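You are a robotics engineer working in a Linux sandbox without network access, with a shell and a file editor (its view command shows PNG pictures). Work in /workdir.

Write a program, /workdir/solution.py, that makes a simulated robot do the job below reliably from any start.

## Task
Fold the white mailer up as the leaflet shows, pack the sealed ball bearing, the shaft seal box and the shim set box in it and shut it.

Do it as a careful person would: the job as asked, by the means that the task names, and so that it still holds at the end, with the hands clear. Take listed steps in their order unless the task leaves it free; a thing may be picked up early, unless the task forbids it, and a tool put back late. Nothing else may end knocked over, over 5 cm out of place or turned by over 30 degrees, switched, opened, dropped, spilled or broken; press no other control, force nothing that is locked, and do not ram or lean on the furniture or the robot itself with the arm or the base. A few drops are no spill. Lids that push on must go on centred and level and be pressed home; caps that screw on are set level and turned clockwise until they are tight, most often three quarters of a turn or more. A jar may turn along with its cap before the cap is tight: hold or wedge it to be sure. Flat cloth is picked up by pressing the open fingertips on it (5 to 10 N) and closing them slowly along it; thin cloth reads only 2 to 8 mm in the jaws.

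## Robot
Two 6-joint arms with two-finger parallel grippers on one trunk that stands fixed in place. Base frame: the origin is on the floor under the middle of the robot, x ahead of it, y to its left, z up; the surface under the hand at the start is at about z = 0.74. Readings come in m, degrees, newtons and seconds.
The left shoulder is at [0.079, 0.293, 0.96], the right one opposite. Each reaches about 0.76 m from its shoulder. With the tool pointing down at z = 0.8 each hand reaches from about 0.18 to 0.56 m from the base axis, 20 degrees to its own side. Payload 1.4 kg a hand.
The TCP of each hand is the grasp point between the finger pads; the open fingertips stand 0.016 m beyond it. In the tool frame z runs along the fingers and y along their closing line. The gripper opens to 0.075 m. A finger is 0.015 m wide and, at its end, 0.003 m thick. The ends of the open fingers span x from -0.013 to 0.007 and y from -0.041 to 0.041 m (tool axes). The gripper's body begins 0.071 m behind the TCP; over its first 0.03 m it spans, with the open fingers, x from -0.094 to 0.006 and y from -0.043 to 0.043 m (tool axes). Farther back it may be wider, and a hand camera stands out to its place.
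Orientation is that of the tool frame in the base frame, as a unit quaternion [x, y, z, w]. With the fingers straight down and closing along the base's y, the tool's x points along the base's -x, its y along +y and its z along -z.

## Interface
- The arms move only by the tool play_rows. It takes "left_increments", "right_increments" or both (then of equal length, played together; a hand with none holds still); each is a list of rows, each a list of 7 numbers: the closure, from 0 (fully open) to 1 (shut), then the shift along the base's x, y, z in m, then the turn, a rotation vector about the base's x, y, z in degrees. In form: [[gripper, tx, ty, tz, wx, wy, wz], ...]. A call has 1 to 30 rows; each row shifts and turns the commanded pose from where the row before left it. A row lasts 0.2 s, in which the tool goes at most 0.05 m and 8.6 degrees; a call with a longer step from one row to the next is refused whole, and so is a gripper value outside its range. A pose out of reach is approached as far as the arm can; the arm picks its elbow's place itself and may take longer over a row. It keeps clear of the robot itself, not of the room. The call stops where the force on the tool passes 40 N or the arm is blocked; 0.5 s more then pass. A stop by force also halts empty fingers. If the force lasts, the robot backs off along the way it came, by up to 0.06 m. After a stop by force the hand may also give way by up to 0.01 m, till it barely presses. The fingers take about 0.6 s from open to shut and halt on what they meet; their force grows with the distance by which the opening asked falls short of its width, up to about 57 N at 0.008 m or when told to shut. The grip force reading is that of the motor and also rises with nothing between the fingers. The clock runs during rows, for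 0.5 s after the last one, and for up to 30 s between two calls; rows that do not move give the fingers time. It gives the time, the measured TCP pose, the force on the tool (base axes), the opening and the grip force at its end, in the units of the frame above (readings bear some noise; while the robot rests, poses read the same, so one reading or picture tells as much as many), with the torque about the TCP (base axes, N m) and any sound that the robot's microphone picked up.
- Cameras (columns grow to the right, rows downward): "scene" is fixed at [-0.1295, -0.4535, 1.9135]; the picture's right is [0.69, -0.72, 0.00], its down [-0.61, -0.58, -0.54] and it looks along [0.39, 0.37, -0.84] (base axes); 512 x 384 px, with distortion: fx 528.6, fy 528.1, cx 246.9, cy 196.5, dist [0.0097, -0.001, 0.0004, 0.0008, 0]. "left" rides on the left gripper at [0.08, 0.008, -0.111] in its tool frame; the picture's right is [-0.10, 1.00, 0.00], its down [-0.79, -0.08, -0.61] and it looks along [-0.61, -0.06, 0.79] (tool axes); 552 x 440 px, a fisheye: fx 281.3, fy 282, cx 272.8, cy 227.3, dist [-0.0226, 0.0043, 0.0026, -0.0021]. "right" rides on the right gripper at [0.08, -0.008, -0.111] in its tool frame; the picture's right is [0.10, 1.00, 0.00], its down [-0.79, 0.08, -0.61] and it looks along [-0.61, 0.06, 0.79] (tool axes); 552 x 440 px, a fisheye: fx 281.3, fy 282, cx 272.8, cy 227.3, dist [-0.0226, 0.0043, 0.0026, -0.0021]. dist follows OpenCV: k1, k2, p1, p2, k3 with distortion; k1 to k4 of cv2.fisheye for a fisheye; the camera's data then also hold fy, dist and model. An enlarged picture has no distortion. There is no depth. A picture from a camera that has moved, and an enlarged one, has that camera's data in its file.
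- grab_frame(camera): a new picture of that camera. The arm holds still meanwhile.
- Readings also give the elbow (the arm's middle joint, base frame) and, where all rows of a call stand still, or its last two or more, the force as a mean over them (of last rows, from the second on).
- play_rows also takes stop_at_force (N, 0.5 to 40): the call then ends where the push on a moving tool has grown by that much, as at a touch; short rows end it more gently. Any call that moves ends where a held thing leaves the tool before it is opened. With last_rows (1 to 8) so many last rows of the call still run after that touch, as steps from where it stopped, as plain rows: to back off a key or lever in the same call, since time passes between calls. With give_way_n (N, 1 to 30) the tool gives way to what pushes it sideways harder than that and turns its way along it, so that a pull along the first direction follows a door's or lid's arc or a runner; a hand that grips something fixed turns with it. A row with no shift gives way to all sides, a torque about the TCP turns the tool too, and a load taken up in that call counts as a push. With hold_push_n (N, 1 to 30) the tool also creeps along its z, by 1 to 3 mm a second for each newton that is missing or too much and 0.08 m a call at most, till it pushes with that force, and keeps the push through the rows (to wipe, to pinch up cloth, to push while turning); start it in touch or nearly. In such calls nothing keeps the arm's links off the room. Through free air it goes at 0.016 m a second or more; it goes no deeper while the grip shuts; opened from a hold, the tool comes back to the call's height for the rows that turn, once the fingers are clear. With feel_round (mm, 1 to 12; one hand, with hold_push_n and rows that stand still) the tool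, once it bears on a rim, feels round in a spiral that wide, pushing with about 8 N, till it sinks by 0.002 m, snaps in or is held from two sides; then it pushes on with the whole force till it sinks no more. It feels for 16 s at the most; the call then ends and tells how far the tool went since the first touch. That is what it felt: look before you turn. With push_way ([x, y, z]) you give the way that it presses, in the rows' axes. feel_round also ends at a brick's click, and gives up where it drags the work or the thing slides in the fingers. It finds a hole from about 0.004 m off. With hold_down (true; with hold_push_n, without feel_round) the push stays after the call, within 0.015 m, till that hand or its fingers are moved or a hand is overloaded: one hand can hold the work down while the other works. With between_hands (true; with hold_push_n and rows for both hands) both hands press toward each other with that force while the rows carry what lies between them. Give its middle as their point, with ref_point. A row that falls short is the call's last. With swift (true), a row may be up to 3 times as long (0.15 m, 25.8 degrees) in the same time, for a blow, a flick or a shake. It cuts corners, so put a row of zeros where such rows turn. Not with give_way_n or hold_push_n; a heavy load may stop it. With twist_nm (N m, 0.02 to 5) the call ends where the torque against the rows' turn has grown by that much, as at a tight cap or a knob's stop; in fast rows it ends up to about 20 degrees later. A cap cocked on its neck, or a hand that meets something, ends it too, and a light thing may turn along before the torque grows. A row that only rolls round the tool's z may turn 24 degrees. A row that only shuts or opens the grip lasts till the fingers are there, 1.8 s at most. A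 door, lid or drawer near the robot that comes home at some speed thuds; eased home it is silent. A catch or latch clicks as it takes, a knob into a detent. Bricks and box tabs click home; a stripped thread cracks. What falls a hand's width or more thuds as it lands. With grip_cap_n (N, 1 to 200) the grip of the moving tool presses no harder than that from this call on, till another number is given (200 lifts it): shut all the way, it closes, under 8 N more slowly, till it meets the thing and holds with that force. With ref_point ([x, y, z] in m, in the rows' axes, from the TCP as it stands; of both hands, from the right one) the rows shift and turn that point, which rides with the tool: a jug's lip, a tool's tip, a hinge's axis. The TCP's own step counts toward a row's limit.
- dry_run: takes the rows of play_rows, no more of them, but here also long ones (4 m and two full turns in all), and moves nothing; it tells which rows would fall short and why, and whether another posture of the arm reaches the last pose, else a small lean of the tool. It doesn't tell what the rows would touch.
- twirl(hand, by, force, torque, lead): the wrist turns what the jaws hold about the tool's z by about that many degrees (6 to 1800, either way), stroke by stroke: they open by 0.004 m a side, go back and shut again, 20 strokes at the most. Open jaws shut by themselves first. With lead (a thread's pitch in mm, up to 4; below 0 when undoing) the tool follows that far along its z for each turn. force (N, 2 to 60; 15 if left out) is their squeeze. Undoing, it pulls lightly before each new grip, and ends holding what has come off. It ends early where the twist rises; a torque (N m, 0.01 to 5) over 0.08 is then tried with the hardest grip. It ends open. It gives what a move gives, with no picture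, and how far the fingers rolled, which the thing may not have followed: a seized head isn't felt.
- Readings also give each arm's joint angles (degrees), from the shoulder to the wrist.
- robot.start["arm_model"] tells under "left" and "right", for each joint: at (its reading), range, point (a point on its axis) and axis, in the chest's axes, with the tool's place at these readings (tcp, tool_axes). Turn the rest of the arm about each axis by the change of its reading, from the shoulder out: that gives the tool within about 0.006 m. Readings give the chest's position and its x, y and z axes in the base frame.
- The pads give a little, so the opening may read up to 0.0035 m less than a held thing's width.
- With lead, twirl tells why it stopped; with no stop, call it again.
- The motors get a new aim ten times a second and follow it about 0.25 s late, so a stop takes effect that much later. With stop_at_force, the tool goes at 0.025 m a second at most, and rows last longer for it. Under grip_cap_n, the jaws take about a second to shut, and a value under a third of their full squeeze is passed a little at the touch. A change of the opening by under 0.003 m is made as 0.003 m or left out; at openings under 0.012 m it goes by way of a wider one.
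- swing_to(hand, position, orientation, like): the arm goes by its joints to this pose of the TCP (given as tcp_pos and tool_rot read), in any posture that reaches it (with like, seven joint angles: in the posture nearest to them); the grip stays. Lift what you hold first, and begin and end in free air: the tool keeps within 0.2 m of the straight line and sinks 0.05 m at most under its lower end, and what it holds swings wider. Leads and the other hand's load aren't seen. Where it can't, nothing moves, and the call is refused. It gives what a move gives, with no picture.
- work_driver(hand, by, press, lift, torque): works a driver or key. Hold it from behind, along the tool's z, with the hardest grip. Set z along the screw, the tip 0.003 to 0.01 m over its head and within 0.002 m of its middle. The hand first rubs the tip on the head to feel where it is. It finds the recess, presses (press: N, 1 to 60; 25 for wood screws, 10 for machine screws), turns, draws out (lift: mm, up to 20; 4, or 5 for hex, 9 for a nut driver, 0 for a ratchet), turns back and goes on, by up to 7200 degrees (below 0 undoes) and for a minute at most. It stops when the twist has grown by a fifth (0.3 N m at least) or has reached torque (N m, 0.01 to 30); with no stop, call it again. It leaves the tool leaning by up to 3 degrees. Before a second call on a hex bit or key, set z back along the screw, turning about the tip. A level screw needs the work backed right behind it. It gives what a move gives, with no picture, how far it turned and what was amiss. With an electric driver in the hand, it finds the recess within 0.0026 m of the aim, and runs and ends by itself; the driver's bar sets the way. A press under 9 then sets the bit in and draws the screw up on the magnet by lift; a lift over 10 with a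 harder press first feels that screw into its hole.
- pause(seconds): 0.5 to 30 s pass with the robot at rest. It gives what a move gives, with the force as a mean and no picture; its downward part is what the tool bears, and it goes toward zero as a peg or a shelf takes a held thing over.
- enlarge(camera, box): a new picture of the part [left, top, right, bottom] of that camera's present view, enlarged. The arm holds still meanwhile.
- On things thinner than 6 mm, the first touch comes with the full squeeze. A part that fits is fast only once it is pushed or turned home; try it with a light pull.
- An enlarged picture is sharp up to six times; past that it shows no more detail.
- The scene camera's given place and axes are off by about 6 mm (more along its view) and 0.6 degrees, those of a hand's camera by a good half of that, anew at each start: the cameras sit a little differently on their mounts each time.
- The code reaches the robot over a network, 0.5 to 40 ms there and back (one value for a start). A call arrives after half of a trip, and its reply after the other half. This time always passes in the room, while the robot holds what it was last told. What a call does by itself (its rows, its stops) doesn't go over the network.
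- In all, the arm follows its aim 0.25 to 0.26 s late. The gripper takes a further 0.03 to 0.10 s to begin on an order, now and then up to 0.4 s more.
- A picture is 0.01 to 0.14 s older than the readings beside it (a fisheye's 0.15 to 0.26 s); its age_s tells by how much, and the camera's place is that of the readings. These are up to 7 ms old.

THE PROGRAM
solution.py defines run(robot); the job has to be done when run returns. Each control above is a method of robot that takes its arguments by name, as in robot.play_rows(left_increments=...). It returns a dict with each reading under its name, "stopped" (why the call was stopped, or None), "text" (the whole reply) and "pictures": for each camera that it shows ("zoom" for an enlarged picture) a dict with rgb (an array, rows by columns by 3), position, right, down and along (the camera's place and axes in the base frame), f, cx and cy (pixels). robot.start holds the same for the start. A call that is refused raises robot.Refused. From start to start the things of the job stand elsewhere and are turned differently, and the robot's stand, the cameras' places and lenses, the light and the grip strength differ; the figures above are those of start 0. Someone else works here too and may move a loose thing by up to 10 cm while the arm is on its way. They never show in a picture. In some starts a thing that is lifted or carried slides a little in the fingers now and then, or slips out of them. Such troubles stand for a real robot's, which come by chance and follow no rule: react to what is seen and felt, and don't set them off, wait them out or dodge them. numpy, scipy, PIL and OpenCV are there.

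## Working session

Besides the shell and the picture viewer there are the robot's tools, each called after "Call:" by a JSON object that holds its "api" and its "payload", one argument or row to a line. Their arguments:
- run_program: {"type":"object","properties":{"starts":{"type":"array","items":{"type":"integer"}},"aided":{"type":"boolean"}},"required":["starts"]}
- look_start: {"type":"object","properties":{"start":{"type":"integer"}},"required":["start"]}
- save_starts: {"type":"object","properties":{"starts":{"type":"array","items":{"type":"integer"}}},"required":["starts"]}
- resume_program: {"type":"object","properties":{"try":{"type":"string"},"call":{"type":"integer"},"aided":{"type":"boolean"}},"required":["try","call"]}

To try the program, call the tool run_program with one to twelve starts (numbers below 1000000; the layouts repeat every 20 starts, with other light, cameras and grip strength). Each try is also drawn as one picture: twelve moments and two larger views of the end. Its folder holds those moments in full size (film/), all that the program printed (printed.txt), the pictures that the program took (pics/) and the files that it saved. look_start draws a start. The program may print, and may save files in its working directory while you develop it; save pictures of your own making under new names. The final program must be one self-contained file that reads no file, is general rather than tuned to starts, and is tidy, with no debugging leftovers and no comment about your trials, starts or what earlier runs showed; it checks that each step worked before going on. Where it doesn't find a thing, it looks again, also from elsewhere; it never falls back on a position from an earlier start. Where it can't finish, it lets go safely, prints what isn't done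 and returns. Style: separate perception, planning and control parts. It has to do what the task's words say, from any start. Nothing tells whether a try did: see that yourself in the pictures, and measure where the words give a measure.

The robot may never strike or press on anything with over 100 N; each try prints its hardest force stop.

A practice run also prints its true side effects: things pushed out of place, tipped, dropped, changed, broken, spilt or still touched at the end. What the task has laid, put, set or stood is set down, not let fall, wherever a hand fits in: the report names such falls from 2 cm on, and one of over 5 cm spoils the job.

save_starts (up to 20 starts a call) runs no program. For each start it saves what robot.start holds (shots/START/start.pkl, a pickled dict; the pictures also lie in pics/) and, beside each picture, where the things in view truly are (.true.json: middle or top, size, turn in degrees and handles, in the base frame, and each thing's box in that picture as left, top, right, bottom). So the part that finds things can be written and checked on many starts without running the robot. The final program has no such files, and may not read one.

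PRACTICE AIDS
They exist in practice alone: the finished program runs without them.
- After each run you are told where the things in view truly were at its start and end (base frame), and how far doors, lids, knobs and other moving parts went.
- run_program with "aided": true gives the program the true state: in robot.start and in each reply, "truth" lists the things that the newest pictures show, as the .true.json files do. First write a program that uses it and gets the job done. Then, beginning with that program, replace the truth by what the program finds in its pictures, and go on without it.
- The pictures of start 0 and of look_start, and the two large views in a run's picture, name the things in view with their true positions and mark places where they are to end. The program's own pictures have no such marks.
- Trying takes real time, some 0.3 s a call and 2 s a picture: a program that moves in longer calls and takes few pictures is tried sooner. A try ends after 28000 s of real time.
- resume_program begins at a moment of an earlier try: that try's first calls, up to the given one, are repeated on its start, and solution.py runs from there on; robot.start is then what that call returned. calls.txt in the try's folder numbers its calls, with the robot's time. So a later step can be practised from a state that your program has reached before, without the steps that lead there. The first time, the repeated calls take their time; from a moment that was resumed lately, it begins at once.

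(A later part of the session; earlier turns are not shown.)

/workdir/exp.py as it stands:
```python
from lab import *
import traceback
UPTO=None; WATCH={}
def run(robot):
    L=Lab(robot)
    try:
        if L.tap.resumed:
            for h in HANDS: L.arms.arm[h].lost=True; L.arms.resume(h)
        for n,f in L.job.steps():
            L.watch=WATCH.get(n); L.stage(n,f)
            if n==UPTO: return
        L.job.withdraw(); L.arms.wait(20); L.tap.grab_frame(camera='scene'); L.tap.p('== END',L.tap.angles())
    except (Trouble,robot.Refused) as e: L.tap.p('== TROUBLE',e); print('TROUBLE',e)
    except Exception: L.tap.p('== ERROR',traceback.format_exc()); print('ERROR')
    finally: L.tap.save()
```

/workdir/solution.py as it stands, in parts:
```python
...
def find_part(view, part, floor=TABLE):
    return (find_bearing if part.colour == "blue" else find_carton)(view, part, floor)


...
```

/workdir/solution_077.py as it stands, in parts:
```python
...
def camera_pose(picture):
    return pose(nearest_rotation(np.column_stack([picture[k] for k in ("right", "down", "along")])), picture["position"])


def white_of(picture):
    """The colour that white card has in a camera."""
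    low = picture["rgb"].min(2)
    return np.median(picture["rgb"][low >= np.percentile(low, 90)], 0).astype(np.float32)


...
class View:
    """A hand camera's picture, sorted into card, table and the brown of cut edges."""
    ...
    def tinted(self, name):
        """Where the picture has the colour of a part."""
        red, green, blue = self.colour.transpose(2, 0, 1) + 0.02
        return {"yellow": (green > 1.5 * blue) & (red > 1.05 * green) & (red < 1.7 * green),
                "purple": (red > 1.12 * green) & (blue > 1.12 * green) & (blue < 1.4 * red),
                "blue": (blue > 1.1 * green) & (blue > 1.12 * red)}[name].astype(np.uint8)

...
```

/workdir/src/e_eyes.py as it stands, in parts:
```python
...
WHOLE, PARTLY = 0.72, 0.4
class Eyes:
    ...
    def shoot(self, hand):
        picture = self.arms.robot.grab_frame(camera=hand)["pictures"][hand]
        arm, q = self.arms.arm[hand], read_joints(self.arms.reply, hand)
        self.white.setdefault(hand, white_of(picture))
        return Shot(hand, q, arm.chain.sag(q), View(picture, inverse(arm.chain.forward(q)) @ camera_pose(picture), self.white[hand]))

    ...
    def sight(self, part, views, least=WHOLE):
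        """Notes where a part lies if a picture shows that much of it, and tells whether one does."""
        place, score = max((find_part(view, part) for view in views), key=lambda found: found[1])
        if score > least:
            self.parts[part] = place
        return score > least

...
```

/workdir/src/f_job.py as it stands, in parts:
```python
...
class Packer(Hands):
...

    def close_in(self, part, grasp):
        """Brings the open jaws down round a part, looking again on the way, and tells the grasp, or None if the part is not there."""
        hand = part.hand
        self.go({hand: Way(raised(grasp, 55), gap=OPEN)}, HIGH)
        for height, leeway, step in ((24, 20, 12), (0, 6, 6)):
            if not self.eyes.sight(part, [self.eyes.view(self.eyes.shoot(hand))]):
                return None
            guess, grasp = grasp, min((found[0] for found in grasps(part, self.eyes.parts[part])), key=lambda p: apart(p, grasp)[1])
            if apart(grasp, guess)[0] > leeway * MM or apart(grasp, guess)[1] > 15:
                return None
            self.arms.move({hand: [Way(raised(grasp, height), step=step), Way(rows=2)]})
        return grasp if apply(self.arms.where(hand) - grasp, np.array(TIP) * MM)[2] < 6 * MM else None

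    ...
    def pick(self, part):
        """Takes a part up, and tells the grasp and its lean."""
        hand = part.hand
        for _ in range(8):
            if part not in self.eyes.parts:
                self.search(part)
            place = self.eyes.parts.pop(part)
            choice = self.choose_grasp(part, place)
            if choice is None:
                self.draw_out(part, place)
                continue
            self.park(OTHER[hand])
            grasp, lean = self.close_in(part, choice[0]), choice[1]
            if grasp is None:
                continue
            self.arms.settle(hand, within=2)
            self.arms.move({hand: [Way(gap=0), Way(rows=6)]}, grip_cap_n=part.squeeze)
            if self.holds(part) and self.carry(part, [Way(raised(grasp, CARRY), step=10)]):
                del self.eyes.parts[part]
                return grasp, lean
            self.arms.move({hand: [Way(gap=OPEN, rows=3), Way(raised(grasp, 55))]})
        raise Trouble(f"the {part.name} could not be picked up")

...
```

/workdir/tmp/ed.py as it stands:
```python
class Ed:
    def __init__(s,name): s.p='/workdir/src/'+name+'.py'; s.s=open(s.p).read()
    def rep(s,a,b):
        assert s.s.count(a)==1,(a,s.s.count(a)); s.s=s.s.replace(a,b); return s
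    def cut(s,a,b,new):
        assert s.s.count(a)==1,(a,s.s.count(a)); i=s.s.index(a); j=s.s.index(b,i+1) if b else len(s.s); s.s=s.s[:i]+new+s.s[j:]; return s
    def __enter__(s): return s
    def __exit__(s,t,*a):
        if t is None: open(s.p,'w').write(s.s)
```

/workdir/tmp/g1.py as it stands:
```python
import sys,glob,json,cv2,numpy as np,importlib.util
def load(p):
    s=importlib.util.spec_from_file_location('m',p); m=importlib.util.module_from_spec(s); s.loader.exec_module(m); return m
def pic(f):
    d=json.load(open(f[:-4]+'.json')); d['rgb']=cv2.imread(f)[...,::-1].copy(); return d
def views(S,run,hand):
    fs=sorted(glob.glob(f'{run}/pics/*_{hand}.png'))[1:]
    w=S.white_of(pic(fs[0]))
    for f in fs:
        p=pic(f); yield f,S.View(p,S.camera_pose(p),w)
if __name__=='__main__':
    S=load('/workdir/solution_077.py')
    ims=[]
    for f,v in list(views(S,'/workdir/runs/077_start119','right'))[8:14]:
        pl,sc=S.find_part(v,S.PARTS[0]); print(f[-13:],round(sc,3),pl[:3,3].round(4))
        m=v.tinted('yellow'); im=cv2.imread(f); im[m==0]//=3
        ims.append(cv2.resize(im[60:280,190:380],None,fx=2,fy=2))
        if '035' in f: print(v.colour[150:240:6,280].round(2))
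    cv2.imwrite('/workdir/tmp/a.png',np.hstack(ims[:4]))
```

View /workdir/tmp/a.png

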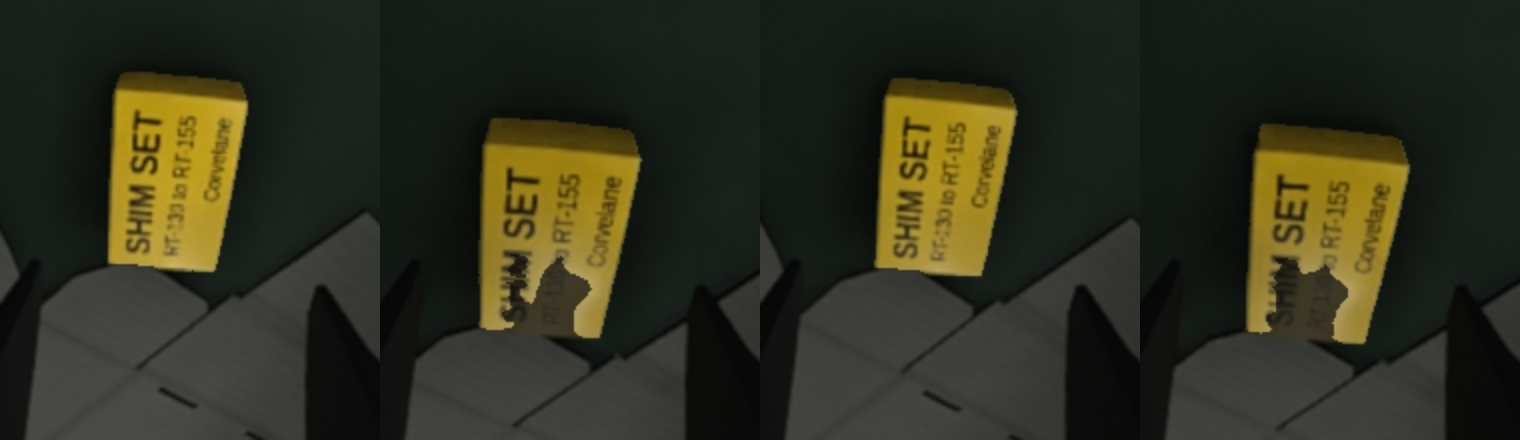

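```bash
cd /workdir && cp -r src src_077 && python3 - <<'E'
import sys; sys.path.insert(0,'tmp')
from ed import Ed
with Ed('b_sight') as e:
    e.rep('''        """Where the picture has the colour of a part."""
        red, green, blue = self.colour.transpose(2, 0, 1) + 0.02
        return {"yellow": (green > 1.5 * blue) & (red > 1.05 * green) & (red < 1.7 * green),
                "purple": (red > 1.12 * green) & (blue > 1.12 * green) & (blue < 1.4 * red),
                "blue": (blue > 1.1 * green) & (blue > 1.12 * red)}[name].astype(np.uint8)
''','''        """Where the picture has the colour of a part. Glare adds white: it spoils the channels' ratios, but not their differences."""
        def over(high, low, ratio, difference):
            return high > np.minimum(ratio * low, low + difference)

        red, green, blue = self.colour.transpose(2, 0, 1) + 0.02
        return {"yellow": over(green, blue, 1.5, 0.12) & over(red, green, 1.05, 0.03) & (red < 1.7 * green),
                "purple": over(red, green, 1.12, 0.05) & over(blue, green, 1.12, 0.05) & (blue < 1.4 * red),
                "blue": over(blue, green, 1.1, 0.05) & over(blue, red, 1.12, 0.06)}[name].astype(np.uint8)
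''')
E
cat build.sh; cp solution.py /tmp/keep.py; ./build.sh; cp solution.py tmp/new.py; cp /tmp/keep.py solution.py
cat > tmp/g3.py <<'E'
import sys,glob,pickle,numpy as np
from multiprocessing import Pool
sys.path.insert(0,'/workdir/tmp')
from g1 import *
cv2.setNumThreads(1)
S=load(sys.argv[1])
def one(run):
    out={}
    for hand in ('left','right'):
        for f,v in views(S,run,hand):
            out[f]=[S.find_part(v,p) for p in S.PARTS]
    return out
if __name__=='__main__':
    runs=sorted(glob.glob('/workdir/runs/07[67]_*')+glob.glob('/workdir/runs/056_*'))
    res={}
    with Pool(2) as p:
        for o in p.map(one,runs): res.update(o)
    pickle.dump(res,open(sys.argv[2],'wb')); print(len(res))
E
time python3 tmp/g3.py solution_077.py tmp/old.pkl; time python3 tmp/g3.py tmp/new.py tmp/new.pkl
```

```text
#!/bin/sh
# builds the single file from src/
cd /workdir && cat src/[a-z]_*.py > "${1:-solution.py}" && python3 -m py_compile "${1:-solution.py}" && wc -l "${1:-solution.py}"
2029 solution.pymultiprocessing.pool.RemoteTraceback: 
"""
Traceback (most recent call last):
  File "/workdir/tmp/g3.py", line 10, in one
    for f,v in views(S,run,hand):
               ~~~~~^^^^^^^^^^^^
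  File "/workdir/tmp/g1.py", line 8, in views
    w=S.white_of(pic(fs[0]))
                     ~~^^^
IndexError: list index out of range
"""

The above exception was the direct cause of the following exception:

Traceback (most recent call last):
  File "/workdir/tmp/g3.py", line 17, in <module>
    for o in p.map(one,runs): res.update(o)
             ~~~~~^^^^^^^^^^
IndexError: list index out of range

real	3m38.062s
user	6m6.230s
sys	0m38.957s
multiprocessing.pool.RemoteTraceback: 
"""
Traceback (most recent call last):
  File "/workdir/tmp/g3.py", line 10, in one
    for f,v in views(S,run,hand):
               ~~~~~^^^^^^^^^^^^
  File "/workdir/tmp/g1.py", line 8, in views
    w=S.white_of(pic(fs[0]))
                     ~~^^^
IndexError: list index out of range
"""

The above exception was the direct cause of the following exception:

Traceback (most recent call last):
  File "/workdir/tmp/g3.py", line 17, in <module>
    for o in p.map(one,runs): res.update(o)
             ~~~~~^^^^^^^^^^
IndexError: list index out of range

real	3m24.514s
user	5m52.086s
sys	0m31.243s
```

```bash
cd /workdir && for d in runs/07[67]_* runs/056_*; do echo -n "$d:$(ls $d/pics 2>/dev/null | wc -l) "; done; sed -i "s#+glob.glob('/workdir/runs/056_\*'))#); runs=[r for r in runs if len(glob.glob(r+'/pics/*'))>20]#" tmp/g3.py && python3 tmp/g3.py solution_077.py tmp/old.pkl && python3 tmp/g3.py tmp/new.py tmp/new.pkl
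cat > tmp/g4.py <<'E'
import pickle,sys,numpy as np
A=pickle.load(open('/workdir/tmp/old.pkl','rb'));B=pickle.load(open('/workdir/tmp/new.pkl','rb'))
for k,n in enumerate(('shim','seal','bearing')):
    a=np.array([A[f][k][1] for f in A]);b=np.array([B[f][k][1] for f in A]);F=list(A)
    print(n,'whole',(a>.72).sum(),(b>.72).sum(),'partly',(a>.4).sum(),(b>.4).sum(),'lost',((a>.72)&(b<=.72)).sum(),'gained',((a<=.72)&(b>.72)).sum())
    d=np.array([np.linalg.norm(A[f][k][0][:2,3]-B[f][k][0][:2,3])*1e3 for f in A if A[f][k][1]>.72 and B[f][k][1]>.72]);print('  shift',np.percentile(d,[50,90,99,100]).round(1))
    for f,x,y in zip(F,a,b):
        if abs(x-y)>.12 and max(x,y)>.4: print('  ',f[23:26],f.split('/')[-1][:-4],round(x,2),round(y,2),end=';')
    print()
E
python3 tmp/g4.py
```

```text
runs/076_start103:182 runs/076_start104:210 runs/076_start105:174 runs/076_start106:166 runs/076_start107:174 runs/076_start108:178 runs/076_start109:188 runs/076_start110:168 runs/076_start111:178 runs/076_start112:188 runs/077_start113:178 runs/077_start114:170 runs/077_start115:186 runs/077_start116:174 runs/077_start117:186 runs/077_start118:174 runs/077_start119:70 runs/077_start120:182 runs/077_start121:186 runs/077_start122:206 runs/056_start101:0 runs/056_start102:0 1699
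1699
shim whole 567 567 partly 962 987 lost 11 gained 11
  shift [0.  0.3 1.  1.2]
   105 393_right 0.29 0.42;   106 360_right 0.3 0.45;   107 375_right 0.24 0.48;   108 388_right 0.27 0.42;   109 432_right 0.29 0.46;   110 377_right 0.28 0.47;   112 388_right 0.29 0.51;   113 387_right 0.37 0.52;   119 035_right 0.65 0.89;   119 042_right 0.64 0.89;   119 050_right 0.61 0.89;   119 059_right 0.63 0.89;   119 068_right 0.63 0.89;   119 077_right 0.64 0.9;   119 084_right 0.63 0.89;   119 093_right 0.63 0.88;   120 024_right 0.4 0.62;   122 420_right 0.24 0.43;
seal whole 545 546 partly 1069 1071 lost 3 gained 4
  shift [0.  0.  0.3 1.3]
   107 460_right 0.36 0.49;   107 474_right 0.54 0.68;   108 468_right 0.49 0.66;   109 519_right 0.45 0.57;   110 464_right 0.45 0.6;   112 485_right 0.4 0.57;   113 372_right 0.76 0.88;   113 463_right 0.43 0.57;   122 523_right 0.35 0.48;   122 534_right 0.56 0.68;
bearing whole 553 562 partly 985 994 lost 1 gained 10
  shift [0.  1.4 1.5 2.1]
   118 003_right 0.77 0.9;
```

```bash
cd /workdir && cat > tmp/g5.py <<'E'
import pickle,sys,numpy as np
sys.path.insert(0,'/workdir/tmp')
from g1 import *
A=pickle.load(open('/workdir/tmp/old.pkl','rb'));B=pickle.load(open('/workdir/tmp/new.pkl','rb'))
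O,N=load('/workdir/solution_077.py'),load('/workdir/tmp/new.py')
def view(S,f):
    run=f.split('/pics')[0]; hand=f.split('_')[-1][:-4]
    w=S.white_of(pic(sorted(glob.glob(f'{run}/pics/*_{hand}.png'))[1])); p=pic(f); return S.View(p,S.camera_pose(p),w)
def show(f,c):
    a,b=view(O,f).tinted(c),view(N,f).tinted(c); im=cv2.imread(f); im[(b>0)&(a==0)]=(0,0,255); im[(a>0)&(b==0)]=(255,0,0)
    cv2.putText(im,f[23:26]+f.split('/')[-1][:-4],(4,24),0,.7,(0,255,255),2); return im
if __name__=='__main__':
    L=[f for f in A if A[f][0][1]>.72>=B[f][0][1]]
    print([(round(float(A[f][0][1]),2),round(float(B[f][0][1]),2)) for f in L])
    ims=[show(f,'yellow') for f in L[:3]]
    r='/workdir/runs/076_start107/pics/'
    ims+=[show(r+'375_right.png','yellow'),show(sorted(glob.glob(r+'*right.png'))[-2],'yellow'),show(sorted(glob.glob(r+'*right.png'))[-2],'blue')]
    cv2.imwrite('/workdir/tmp/a.png',np.vstack([np.hstack(ims[:3]),np.hstack(ims[3:])]))
    for run in sorted(glob.glob('/workdir/runs/07[67]_*')):
        fs=[sorted(glob.glob(run+f'/pics/*{h}.png'))[-2] for h in('left','right')]
        print(run[-3:],[[int(sum(view(S,f).tinted(c)[90:200,200:360].sum() for f in fs)) for c in('yellow','blue')] for S in (O,N)],end='; ')
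E
python3 tmp/g5.py
```

```text
[(0.79, 0.72), (0.79, 0.72), (0.75, 0.72), (0.73, 0.72), (0.75, 0.72), (0.78, 0.71), (0.78, 0.7), (0.77, 0.72), (0.74, 0.71), (0.75, 0.7), (0.74, 0.7)]
103 [[0, 0], [0, 0]]; 104 [[2, 0], [2, 0]]; 105 [[0, 0], [0, 0]]; 106 [[0, 0], [0, 0]]; 107 [[0, 0], [0, 0]]; 108 [[0, 0], [0, 7]]; 109 [[0, 0], [0, 0]]; 110 [[0, 0], [0, 0]]; 111 [[0, 0], [0, 0]]; 112 [[0, 0], [0, 0]]; 113 [[0, 0], [2, 0]]; 114 [[0, 0], [0, 0]]; 115 [[0, 0], [0, 0]]; 116 [[0, 0], [0, 0]]; 117 [[0, 0], [0, 0]]; 118 [[0, 0], [0, 0]]; 119 [[5882, 0], [5944, 0]]; 120 [[0, 0], [0, 0]]; 121 [[0, 0], [0, 0]]; 122 [[0, 0], [0, 0]]; 
```

View /workdir/tmp/a.png

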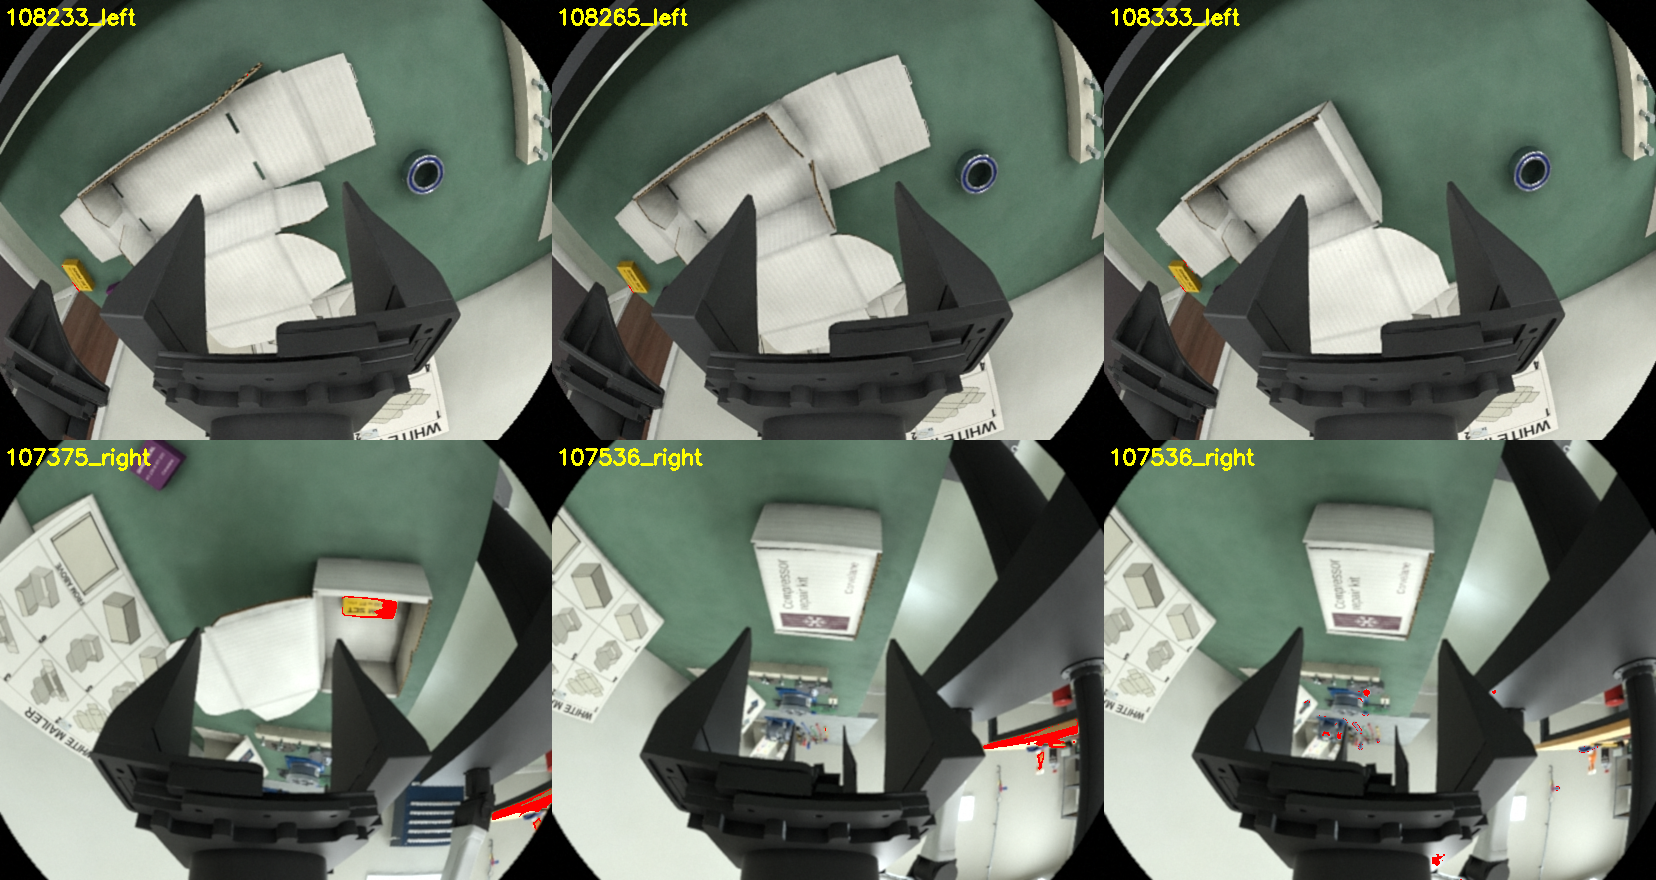

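```bash
cd /workdir && cat > tmp/g6.py <<'E'
from g5 import *
for k in range(3):
    print(k,[(f[23:26],f.split('/')[-1][:-4],round(float(A[f][k][1]),2),round(float(B[f][k][1]),2),B[f][k][0][:2,3].round(2).tolist()) for f in A if B[f][k][1]>.3 and (A[f][k][0] is None or np.linalg.norm(A[f][k][0][:2,3]-B[f][k][0][:2,3])>.03)])
ims=[]
for run in sorted(glob.glob('/workdir/runs/07[67]_*')):
    ims.append(cv2.resize(show(sorted(glob.glob(run+'/pics/*_right.png'))[5],'yellow'),None,fx=.6,fy=.6,interpolation=cv2.INTER_AREA))
cv2.imwrite('/workdir/tmp/a.png',np.vstack([np.hstack(ims[i:i+5]) for i in range(0,20,5)]))
E
cd tmp && python3 g6.py
```

```text
0 []
1 []
2 [('112', '561_right', 0.11, 0.3, [0.37, 0.65]), ('117', '073_right', 0.11, 0.3, [0.29, 0.65]), ('121', '036_right', 0.04, 0.34, [0.4, -0.22])]
```

View /workdir/tmp/a.png

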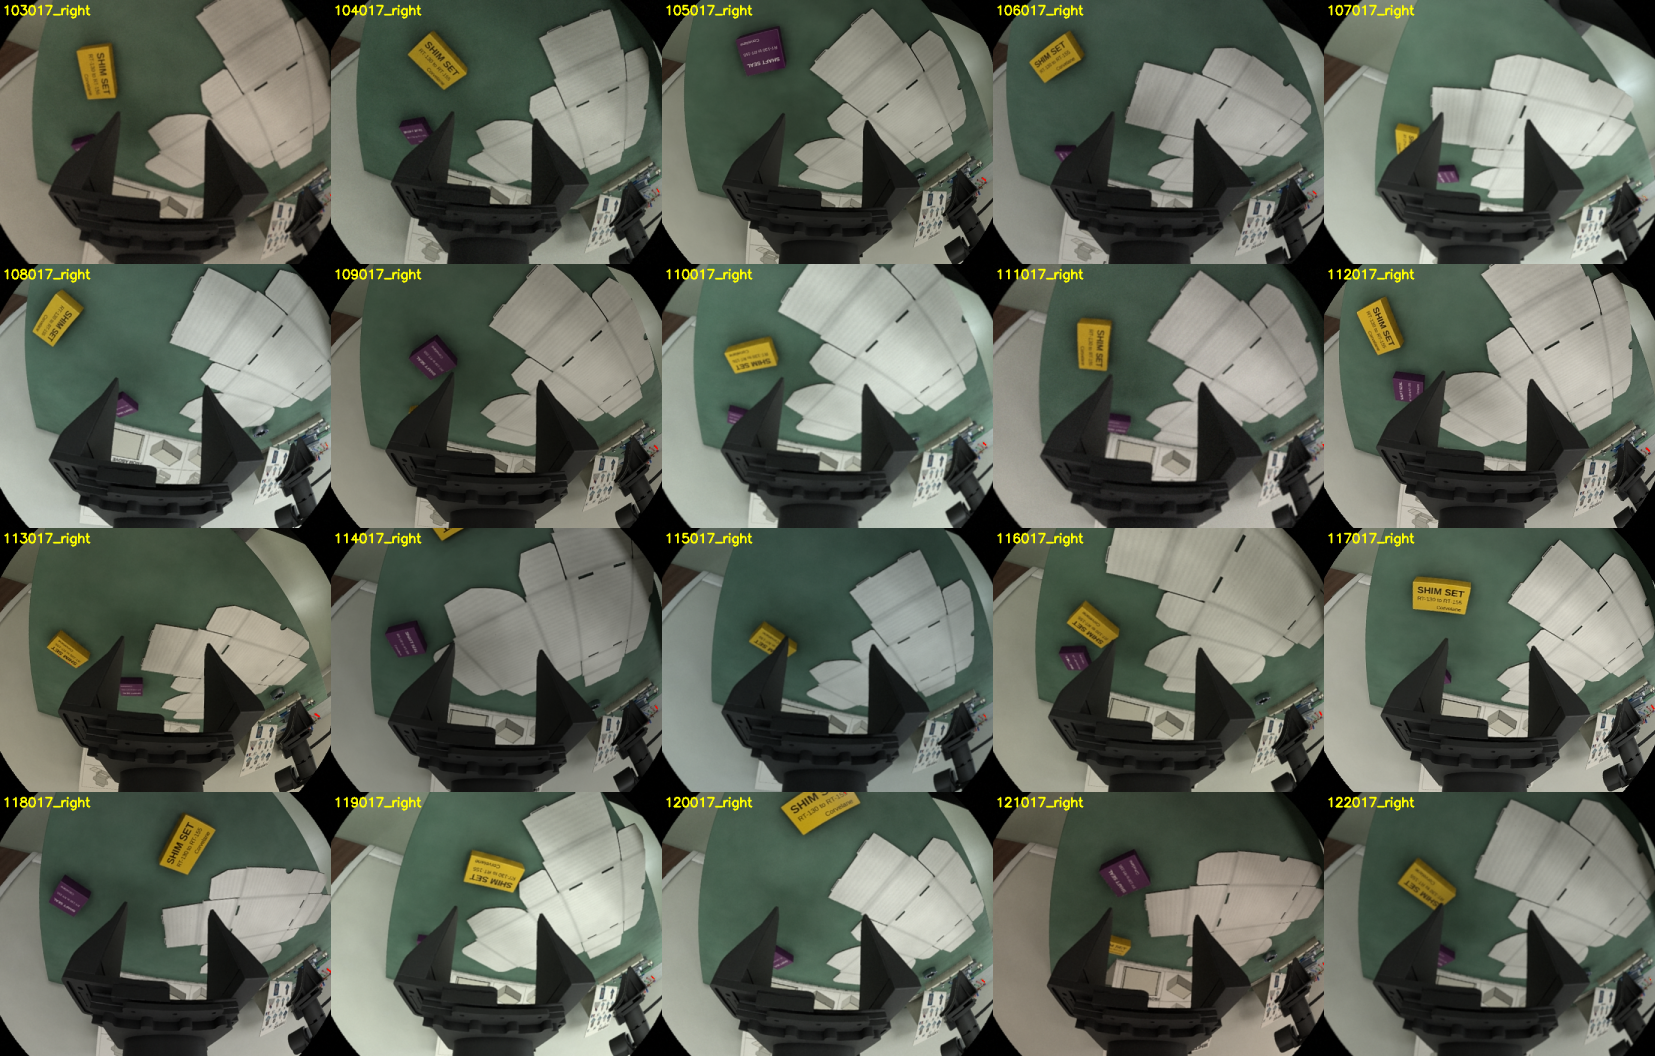

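```bash
cd /workdir && cat > tmp/g7.py <<'E'
from g5 import *
low=[]
for k,c in enumerate(('yellow','purple','blue')):
    print('==',c)
    for run in sorted(glob.glob('/workdir/runs/07[67]_*')):
        row=[]
        for f in sorted(glob.glob(run+'/pics/*_'+('left' if k==2 else 'right')+'.png'))[9:]:
            p=json.load(open(f[:-4]+'.json')); pl=B[f][k][0]
            if pl is None or B[f][k][1]<.3: continue
            d=pl[:3,3]-p['position']; x=[d@p[a] for a in('right','down','along')]
            if p['position'][2]<.955 and abs(x[0])<.025 and x[2]<.21 and x[1]<.01:
                row.append(f"{A[f][k][1]*100:.0f}>{B[f][k][1]*100:.0f}")
                if B[f][k][1]<.79: low.append((B[f][k][1],f,c))
        print(run[-3:],*row[:8],end=' | ')
    print()
low.sort()
ims=[cv2.resize(show(f,c)[:280,130:430],None,fx=1.3,fy=1.3) for _,f,c in low[:8]]
print([(round(float(s),2),f[23:26],f[-13:]) for s,f,c in low[:8]])
while len(ims)<8: ims.append(ims[0]*0)
cv2.imwrite('/workdir/tmp/a.png',np.vstack([np.hstack(ims[:4]),np.hstack(ims[4:])]))
E
cd tmp && python3 g7.py
```

```text
== yellow
103 78>78 74>74 38>38 79>79 80>80 76>76 86>85 82>83 | 104 91>91 87>87 61>61 91>91 91>91 86>86 89>91 92>92 | 105 89>89 91>91 89>90 83>83 | 106 90>90 91>91 91>91 89>90 | 107 86>86 86>86 90>85 92>89 | 108 84>84 80>80 83>80 81>79 82>81 | 109 90>90 91>91 91>91 94>94 95>95 79>89 87>91 | 110 91>91 88>88 91>95 66>69 | 111 84>84 86>86 49>49 90>90 73>73 62>62 89>89 94>94 | 112 93>93 92>92 85>92 90>93 | 113 90>90 88>88 87>91 93>87 | 114 85>85 84>84 84>85 82>82 | 115 89>89 88>88 57>57 88>88 38>38 86>86 82>82 89>89 | 116 90>90 91>91 88>87 87>86 89>87 | 117 90>90 90>90 58>58 92>92 75>75 57>57 94>94 90>90 | 118 91>91 92>92 53>53 90>90 92>92 92>92 86>89 84>89 | 119 89>90 65>89 89>89 64>89 87>89 61>89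 88>90 63>89 | 120 83>83 83>83 45>45 79>79 76>76 66>66 82>82 79>79 | 121 94>94 86>86 94>94 91>91 93>93 88>92 95>95 | 122 82>82 82>82 45>45 81>81 76>76 58>58 78>78 78>78 | 
== purple
103 80>80 83>83 38>38 80>80 84>84 81>81 | 104 86>86 81>81 55>55 87>87 85>85 86>86 82>82 | 105 90>90 88>88 53>53 92>92 90>90 88>88 | 106 91>91 90>90 65>70 | 107 85>85 87>87 | 108 84>84 80>80 46>46 83>83 92>92 94>94 | 109 87>87 91>91 90>90 55>55 93>93 93>93 89>89 | 110 80>80 76>76 66>67 | 111 88>88 90>90 46>46 92>92 94>94 95>95 74>74 | 112 89>89 87>87 | 113 82>82 77>77 50>50 81>81 86>86 84>84 | 114 90>90 88>88 | 115 84>84 79>79 50>50 77>77 86>86 84>84 | 116 86>86 82>82 71>72 | 117 86>86 81>81 55>55 82>82 85>85 83>83 76>76 | 118 81>81 71>71 74>74 72>72 89>89 88>88 | 119 | 120 80>80 78>78 78>78 82>82 78>78 | 121 90>90 91>91 56>56 87>87 91>91 86>87 | 122 81>81 77>77 43>43 83>83 87>87 89>89 | 
== blue
103 97>97 98>99 69>72 | 104 98>98 96>97 96>97 97>97 | 105 95>97 94>95 86>86 | 106 89>91 82>84 | 107 70>79 74>80 78>87 92>94 89>91 | 108 95>97 97>99 98>99 99>100 98>99 | 109 100>100 98>98 | 110 96>98 97>97 93>98 | 111 93>95 87>92 | 112 97>99 84>90 100>100 99>99 98>98 100>100 98>98 | 113 90>92 82>83 | 114 99>100 98>99 | 115 63>64 48>47 | 116 99>99 96>97 97>97 99>99 99>99 68>69 | 117 79>81 87>89 59>59 | 118 90>90 82>83 59>59 | 119 | 120 97>97 97>98 | 121 100>100 98>99 | 122 99>99 98>99 99>100 98>98 | 
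[(0.38, '115', '055_right.png'), (0.38, '103', '058_right.png'), (0.38, '103', '041_right.png'), (0.43, '122', '068_right.png'), (0.45, '122', '045_right.png'), (0.45, '120', '043_right.png'), (0.46, '111', '068_right.png'), (0.46, '108', '043_right.png')]
```

View /workdir/tmp/a.png

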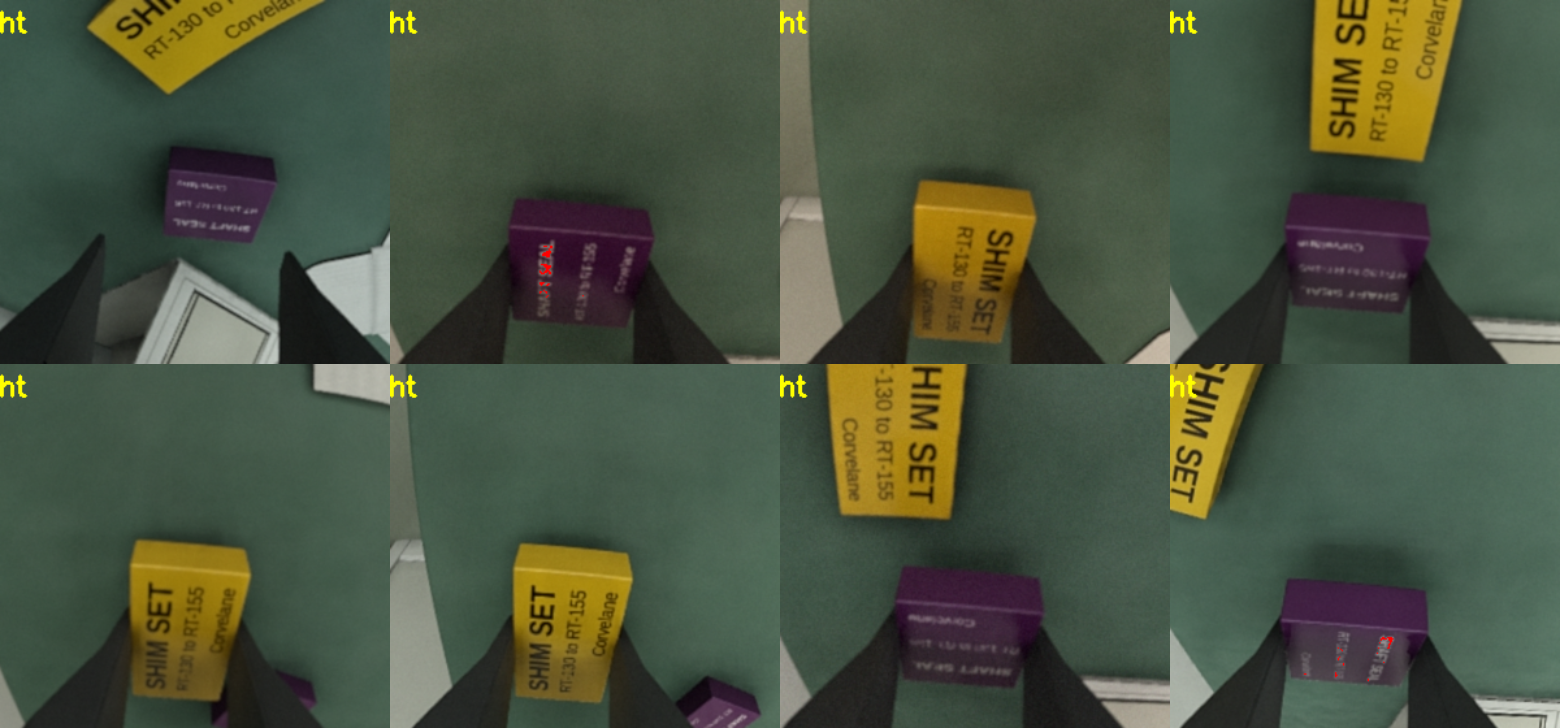

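```bash
cd /workdir && python3 - <<'E'
import sys; sys.path.insert(0,'tmp')
from ed import Ed
with Ed('b_sight') as e:
    e.rep('''over(blue, red, 1.12, 0.06)}''','''over(blue, red, 1.12, 0.06) & (blue - red > red - green)}''')
with Ed('f_job') as e:
    e.rep('''    def close_in(self, part, grasp):''','''    def close_in(self, part, grasp, least):''')
    e.rep('''            if not self.eyes.sight(part, [self.eyes.view(self.eyes.shoot(hand))]):
                return None''','''            if not self.eyes.sight(part, [self.eyes.view(self.eyes.shoot(hand))], least):
                return None''')
    e.rep('''        """Takes a part up, and tells the grasp and its lean."""
        hand = part.hand
        for _ in range(8):
''','''        """Takes a part up, and tells the grasp and its lean. With each attempt, less of its outline has to show."""
        hand = part.hand
        for least in np.linspace(WHOLE, PARTLY, 8):
''')
    e.rep('self.close_in(part, choice[0]), choice[1]','self.close_in(part, choice[0], least), choice[1]')
E
grep -n "close_in" lab.py exp*.py; ./build.sh tmp/new.py && python3 tmp/g3.py tmp/new.py tmp/new.pkl && python3 tmp/g4.py | cut -c1-400 && cd tmp && python3 g6.py && python3 g7.py | tail -3 | head -2
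```

```text
2029 tmp/new.py
1699
shim whole 567 567 partly 962 987 lost 11 gained 11
  shift [0.  0.3 1.  1.2]
   105 393_right 0.29 0.42;   106 360_right 0.3 0.45;   107 375_right 0.24 0.48;   108 388_right 0.27 0.42;   109 432_right 0.29 0.46;   110 377_right 0.28 0.47;   112 388_right 0.29 0.51;   113 387_right 0.37 0.52;   119 035_right 0.65 0.89;   119 042_right 0.64 0.89;   119 050_right 0.61 0.89;   119 059_right 0.63 0.89;   119 068_right 0.63 0.89;   119 077_right 0.64 0.9;   119 084_right 0.63 0.
seal whole 545 546 partly 1069 1071 lost 3 gained 4
  shift [0.  0.  0.3 1.3]
   107 460_right 0.36 0.49;   107 474_right 0.54 0.68;   108 468_right 0.49 0.66;   109 519_right 0.45 0.57;   110 464_right 0.45 0.6;   112 485_right 0.4 0.57;   113 372_right 0.76 0.88;   113 463_right 0.43 0.57;   122 523_right 0.35 0.48;   122 534_right 0.56 0.68;
bearing whole 553 563 partly 985 994 lost 1 gained 11
  shift [0.  0.  1.5 2.1]
   118 003_right 0.77 0.9;
0 []
1 []
2 [('112', '561_right', 0.11, 0.3, [0.37, 0.65]), ('117', '073_right', 0.11, 0.3, [0.29, 0.65]), ('121', '036_right', 0.04, 0.34, [0.4, -0.22])]
== blue
103 97>97 98>99 69>72 | 104 98>98 96>97 96>97 97>97 | 105 95>97 94>95 86>86 | 106 89>91 82>84 | 107 70>79 74>80 78>87 92>94 89>91 | 108 95>97 97>99 98>99 99>100 98>99 | 109 100>100 98>98 | 110 96>98 97>97 93>98 | 111 93>95 87>92 | 112 97>99 84>90 100>100 99>99 98>98 100>100 98>98 | 113 90>92 82>83 | 114 99>100 98>99 | 115 63>64 48>47 | 116 99>99 96>97 97>97 99>99 99>99 68>69 | 117 79>81 87>89 59>59 | 118 90>90 82>83 59>59 | 119 | 120 97>97 97>98 | 121 100>100 98>99 | 122 99>99 98>99 99>100 98>98 74>76 | 
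```

```bash
cd /workdir/tmp && python3 - <<'E'
from g5 import *
fs=['/workdir/runs/077_start121/pics/036_right.png','/workdir/runs/077_start117/pics/073_right.png']
fs+=[f for f in sorted(glob.glob('/workdir/runs/077_start115/pics/*_left.png')) if json.load(open(f[:-4]+'.json'))['position'][2]<.955 and B[f][2][1]>.3][:4]
print([(f[-12:],round(float(B[f][2][1]),2)) for f in fs])
ims=[show(f,'blue') for f in fs]
while len(ims)<6: ims.append(ims[0]*0)
cv2.imwrite('a.png',np.vstack([np.hstack(ims[:3]),np.hstack(ims[3:])]))
v=view(N,fs[0]); m=v.tinted('blue')>0; print(np.median(v.colour[m],0))
E
```

```text
[('36_right.png', 0.34), ('73_right.png', 0.3), ('009_left.png', 0.35), ('449_left.png', 0.64), ('451_left.png', 0.47), ('463_left.png', 0.6)]
[0.85514253 0.8502861  0.92530787]
```

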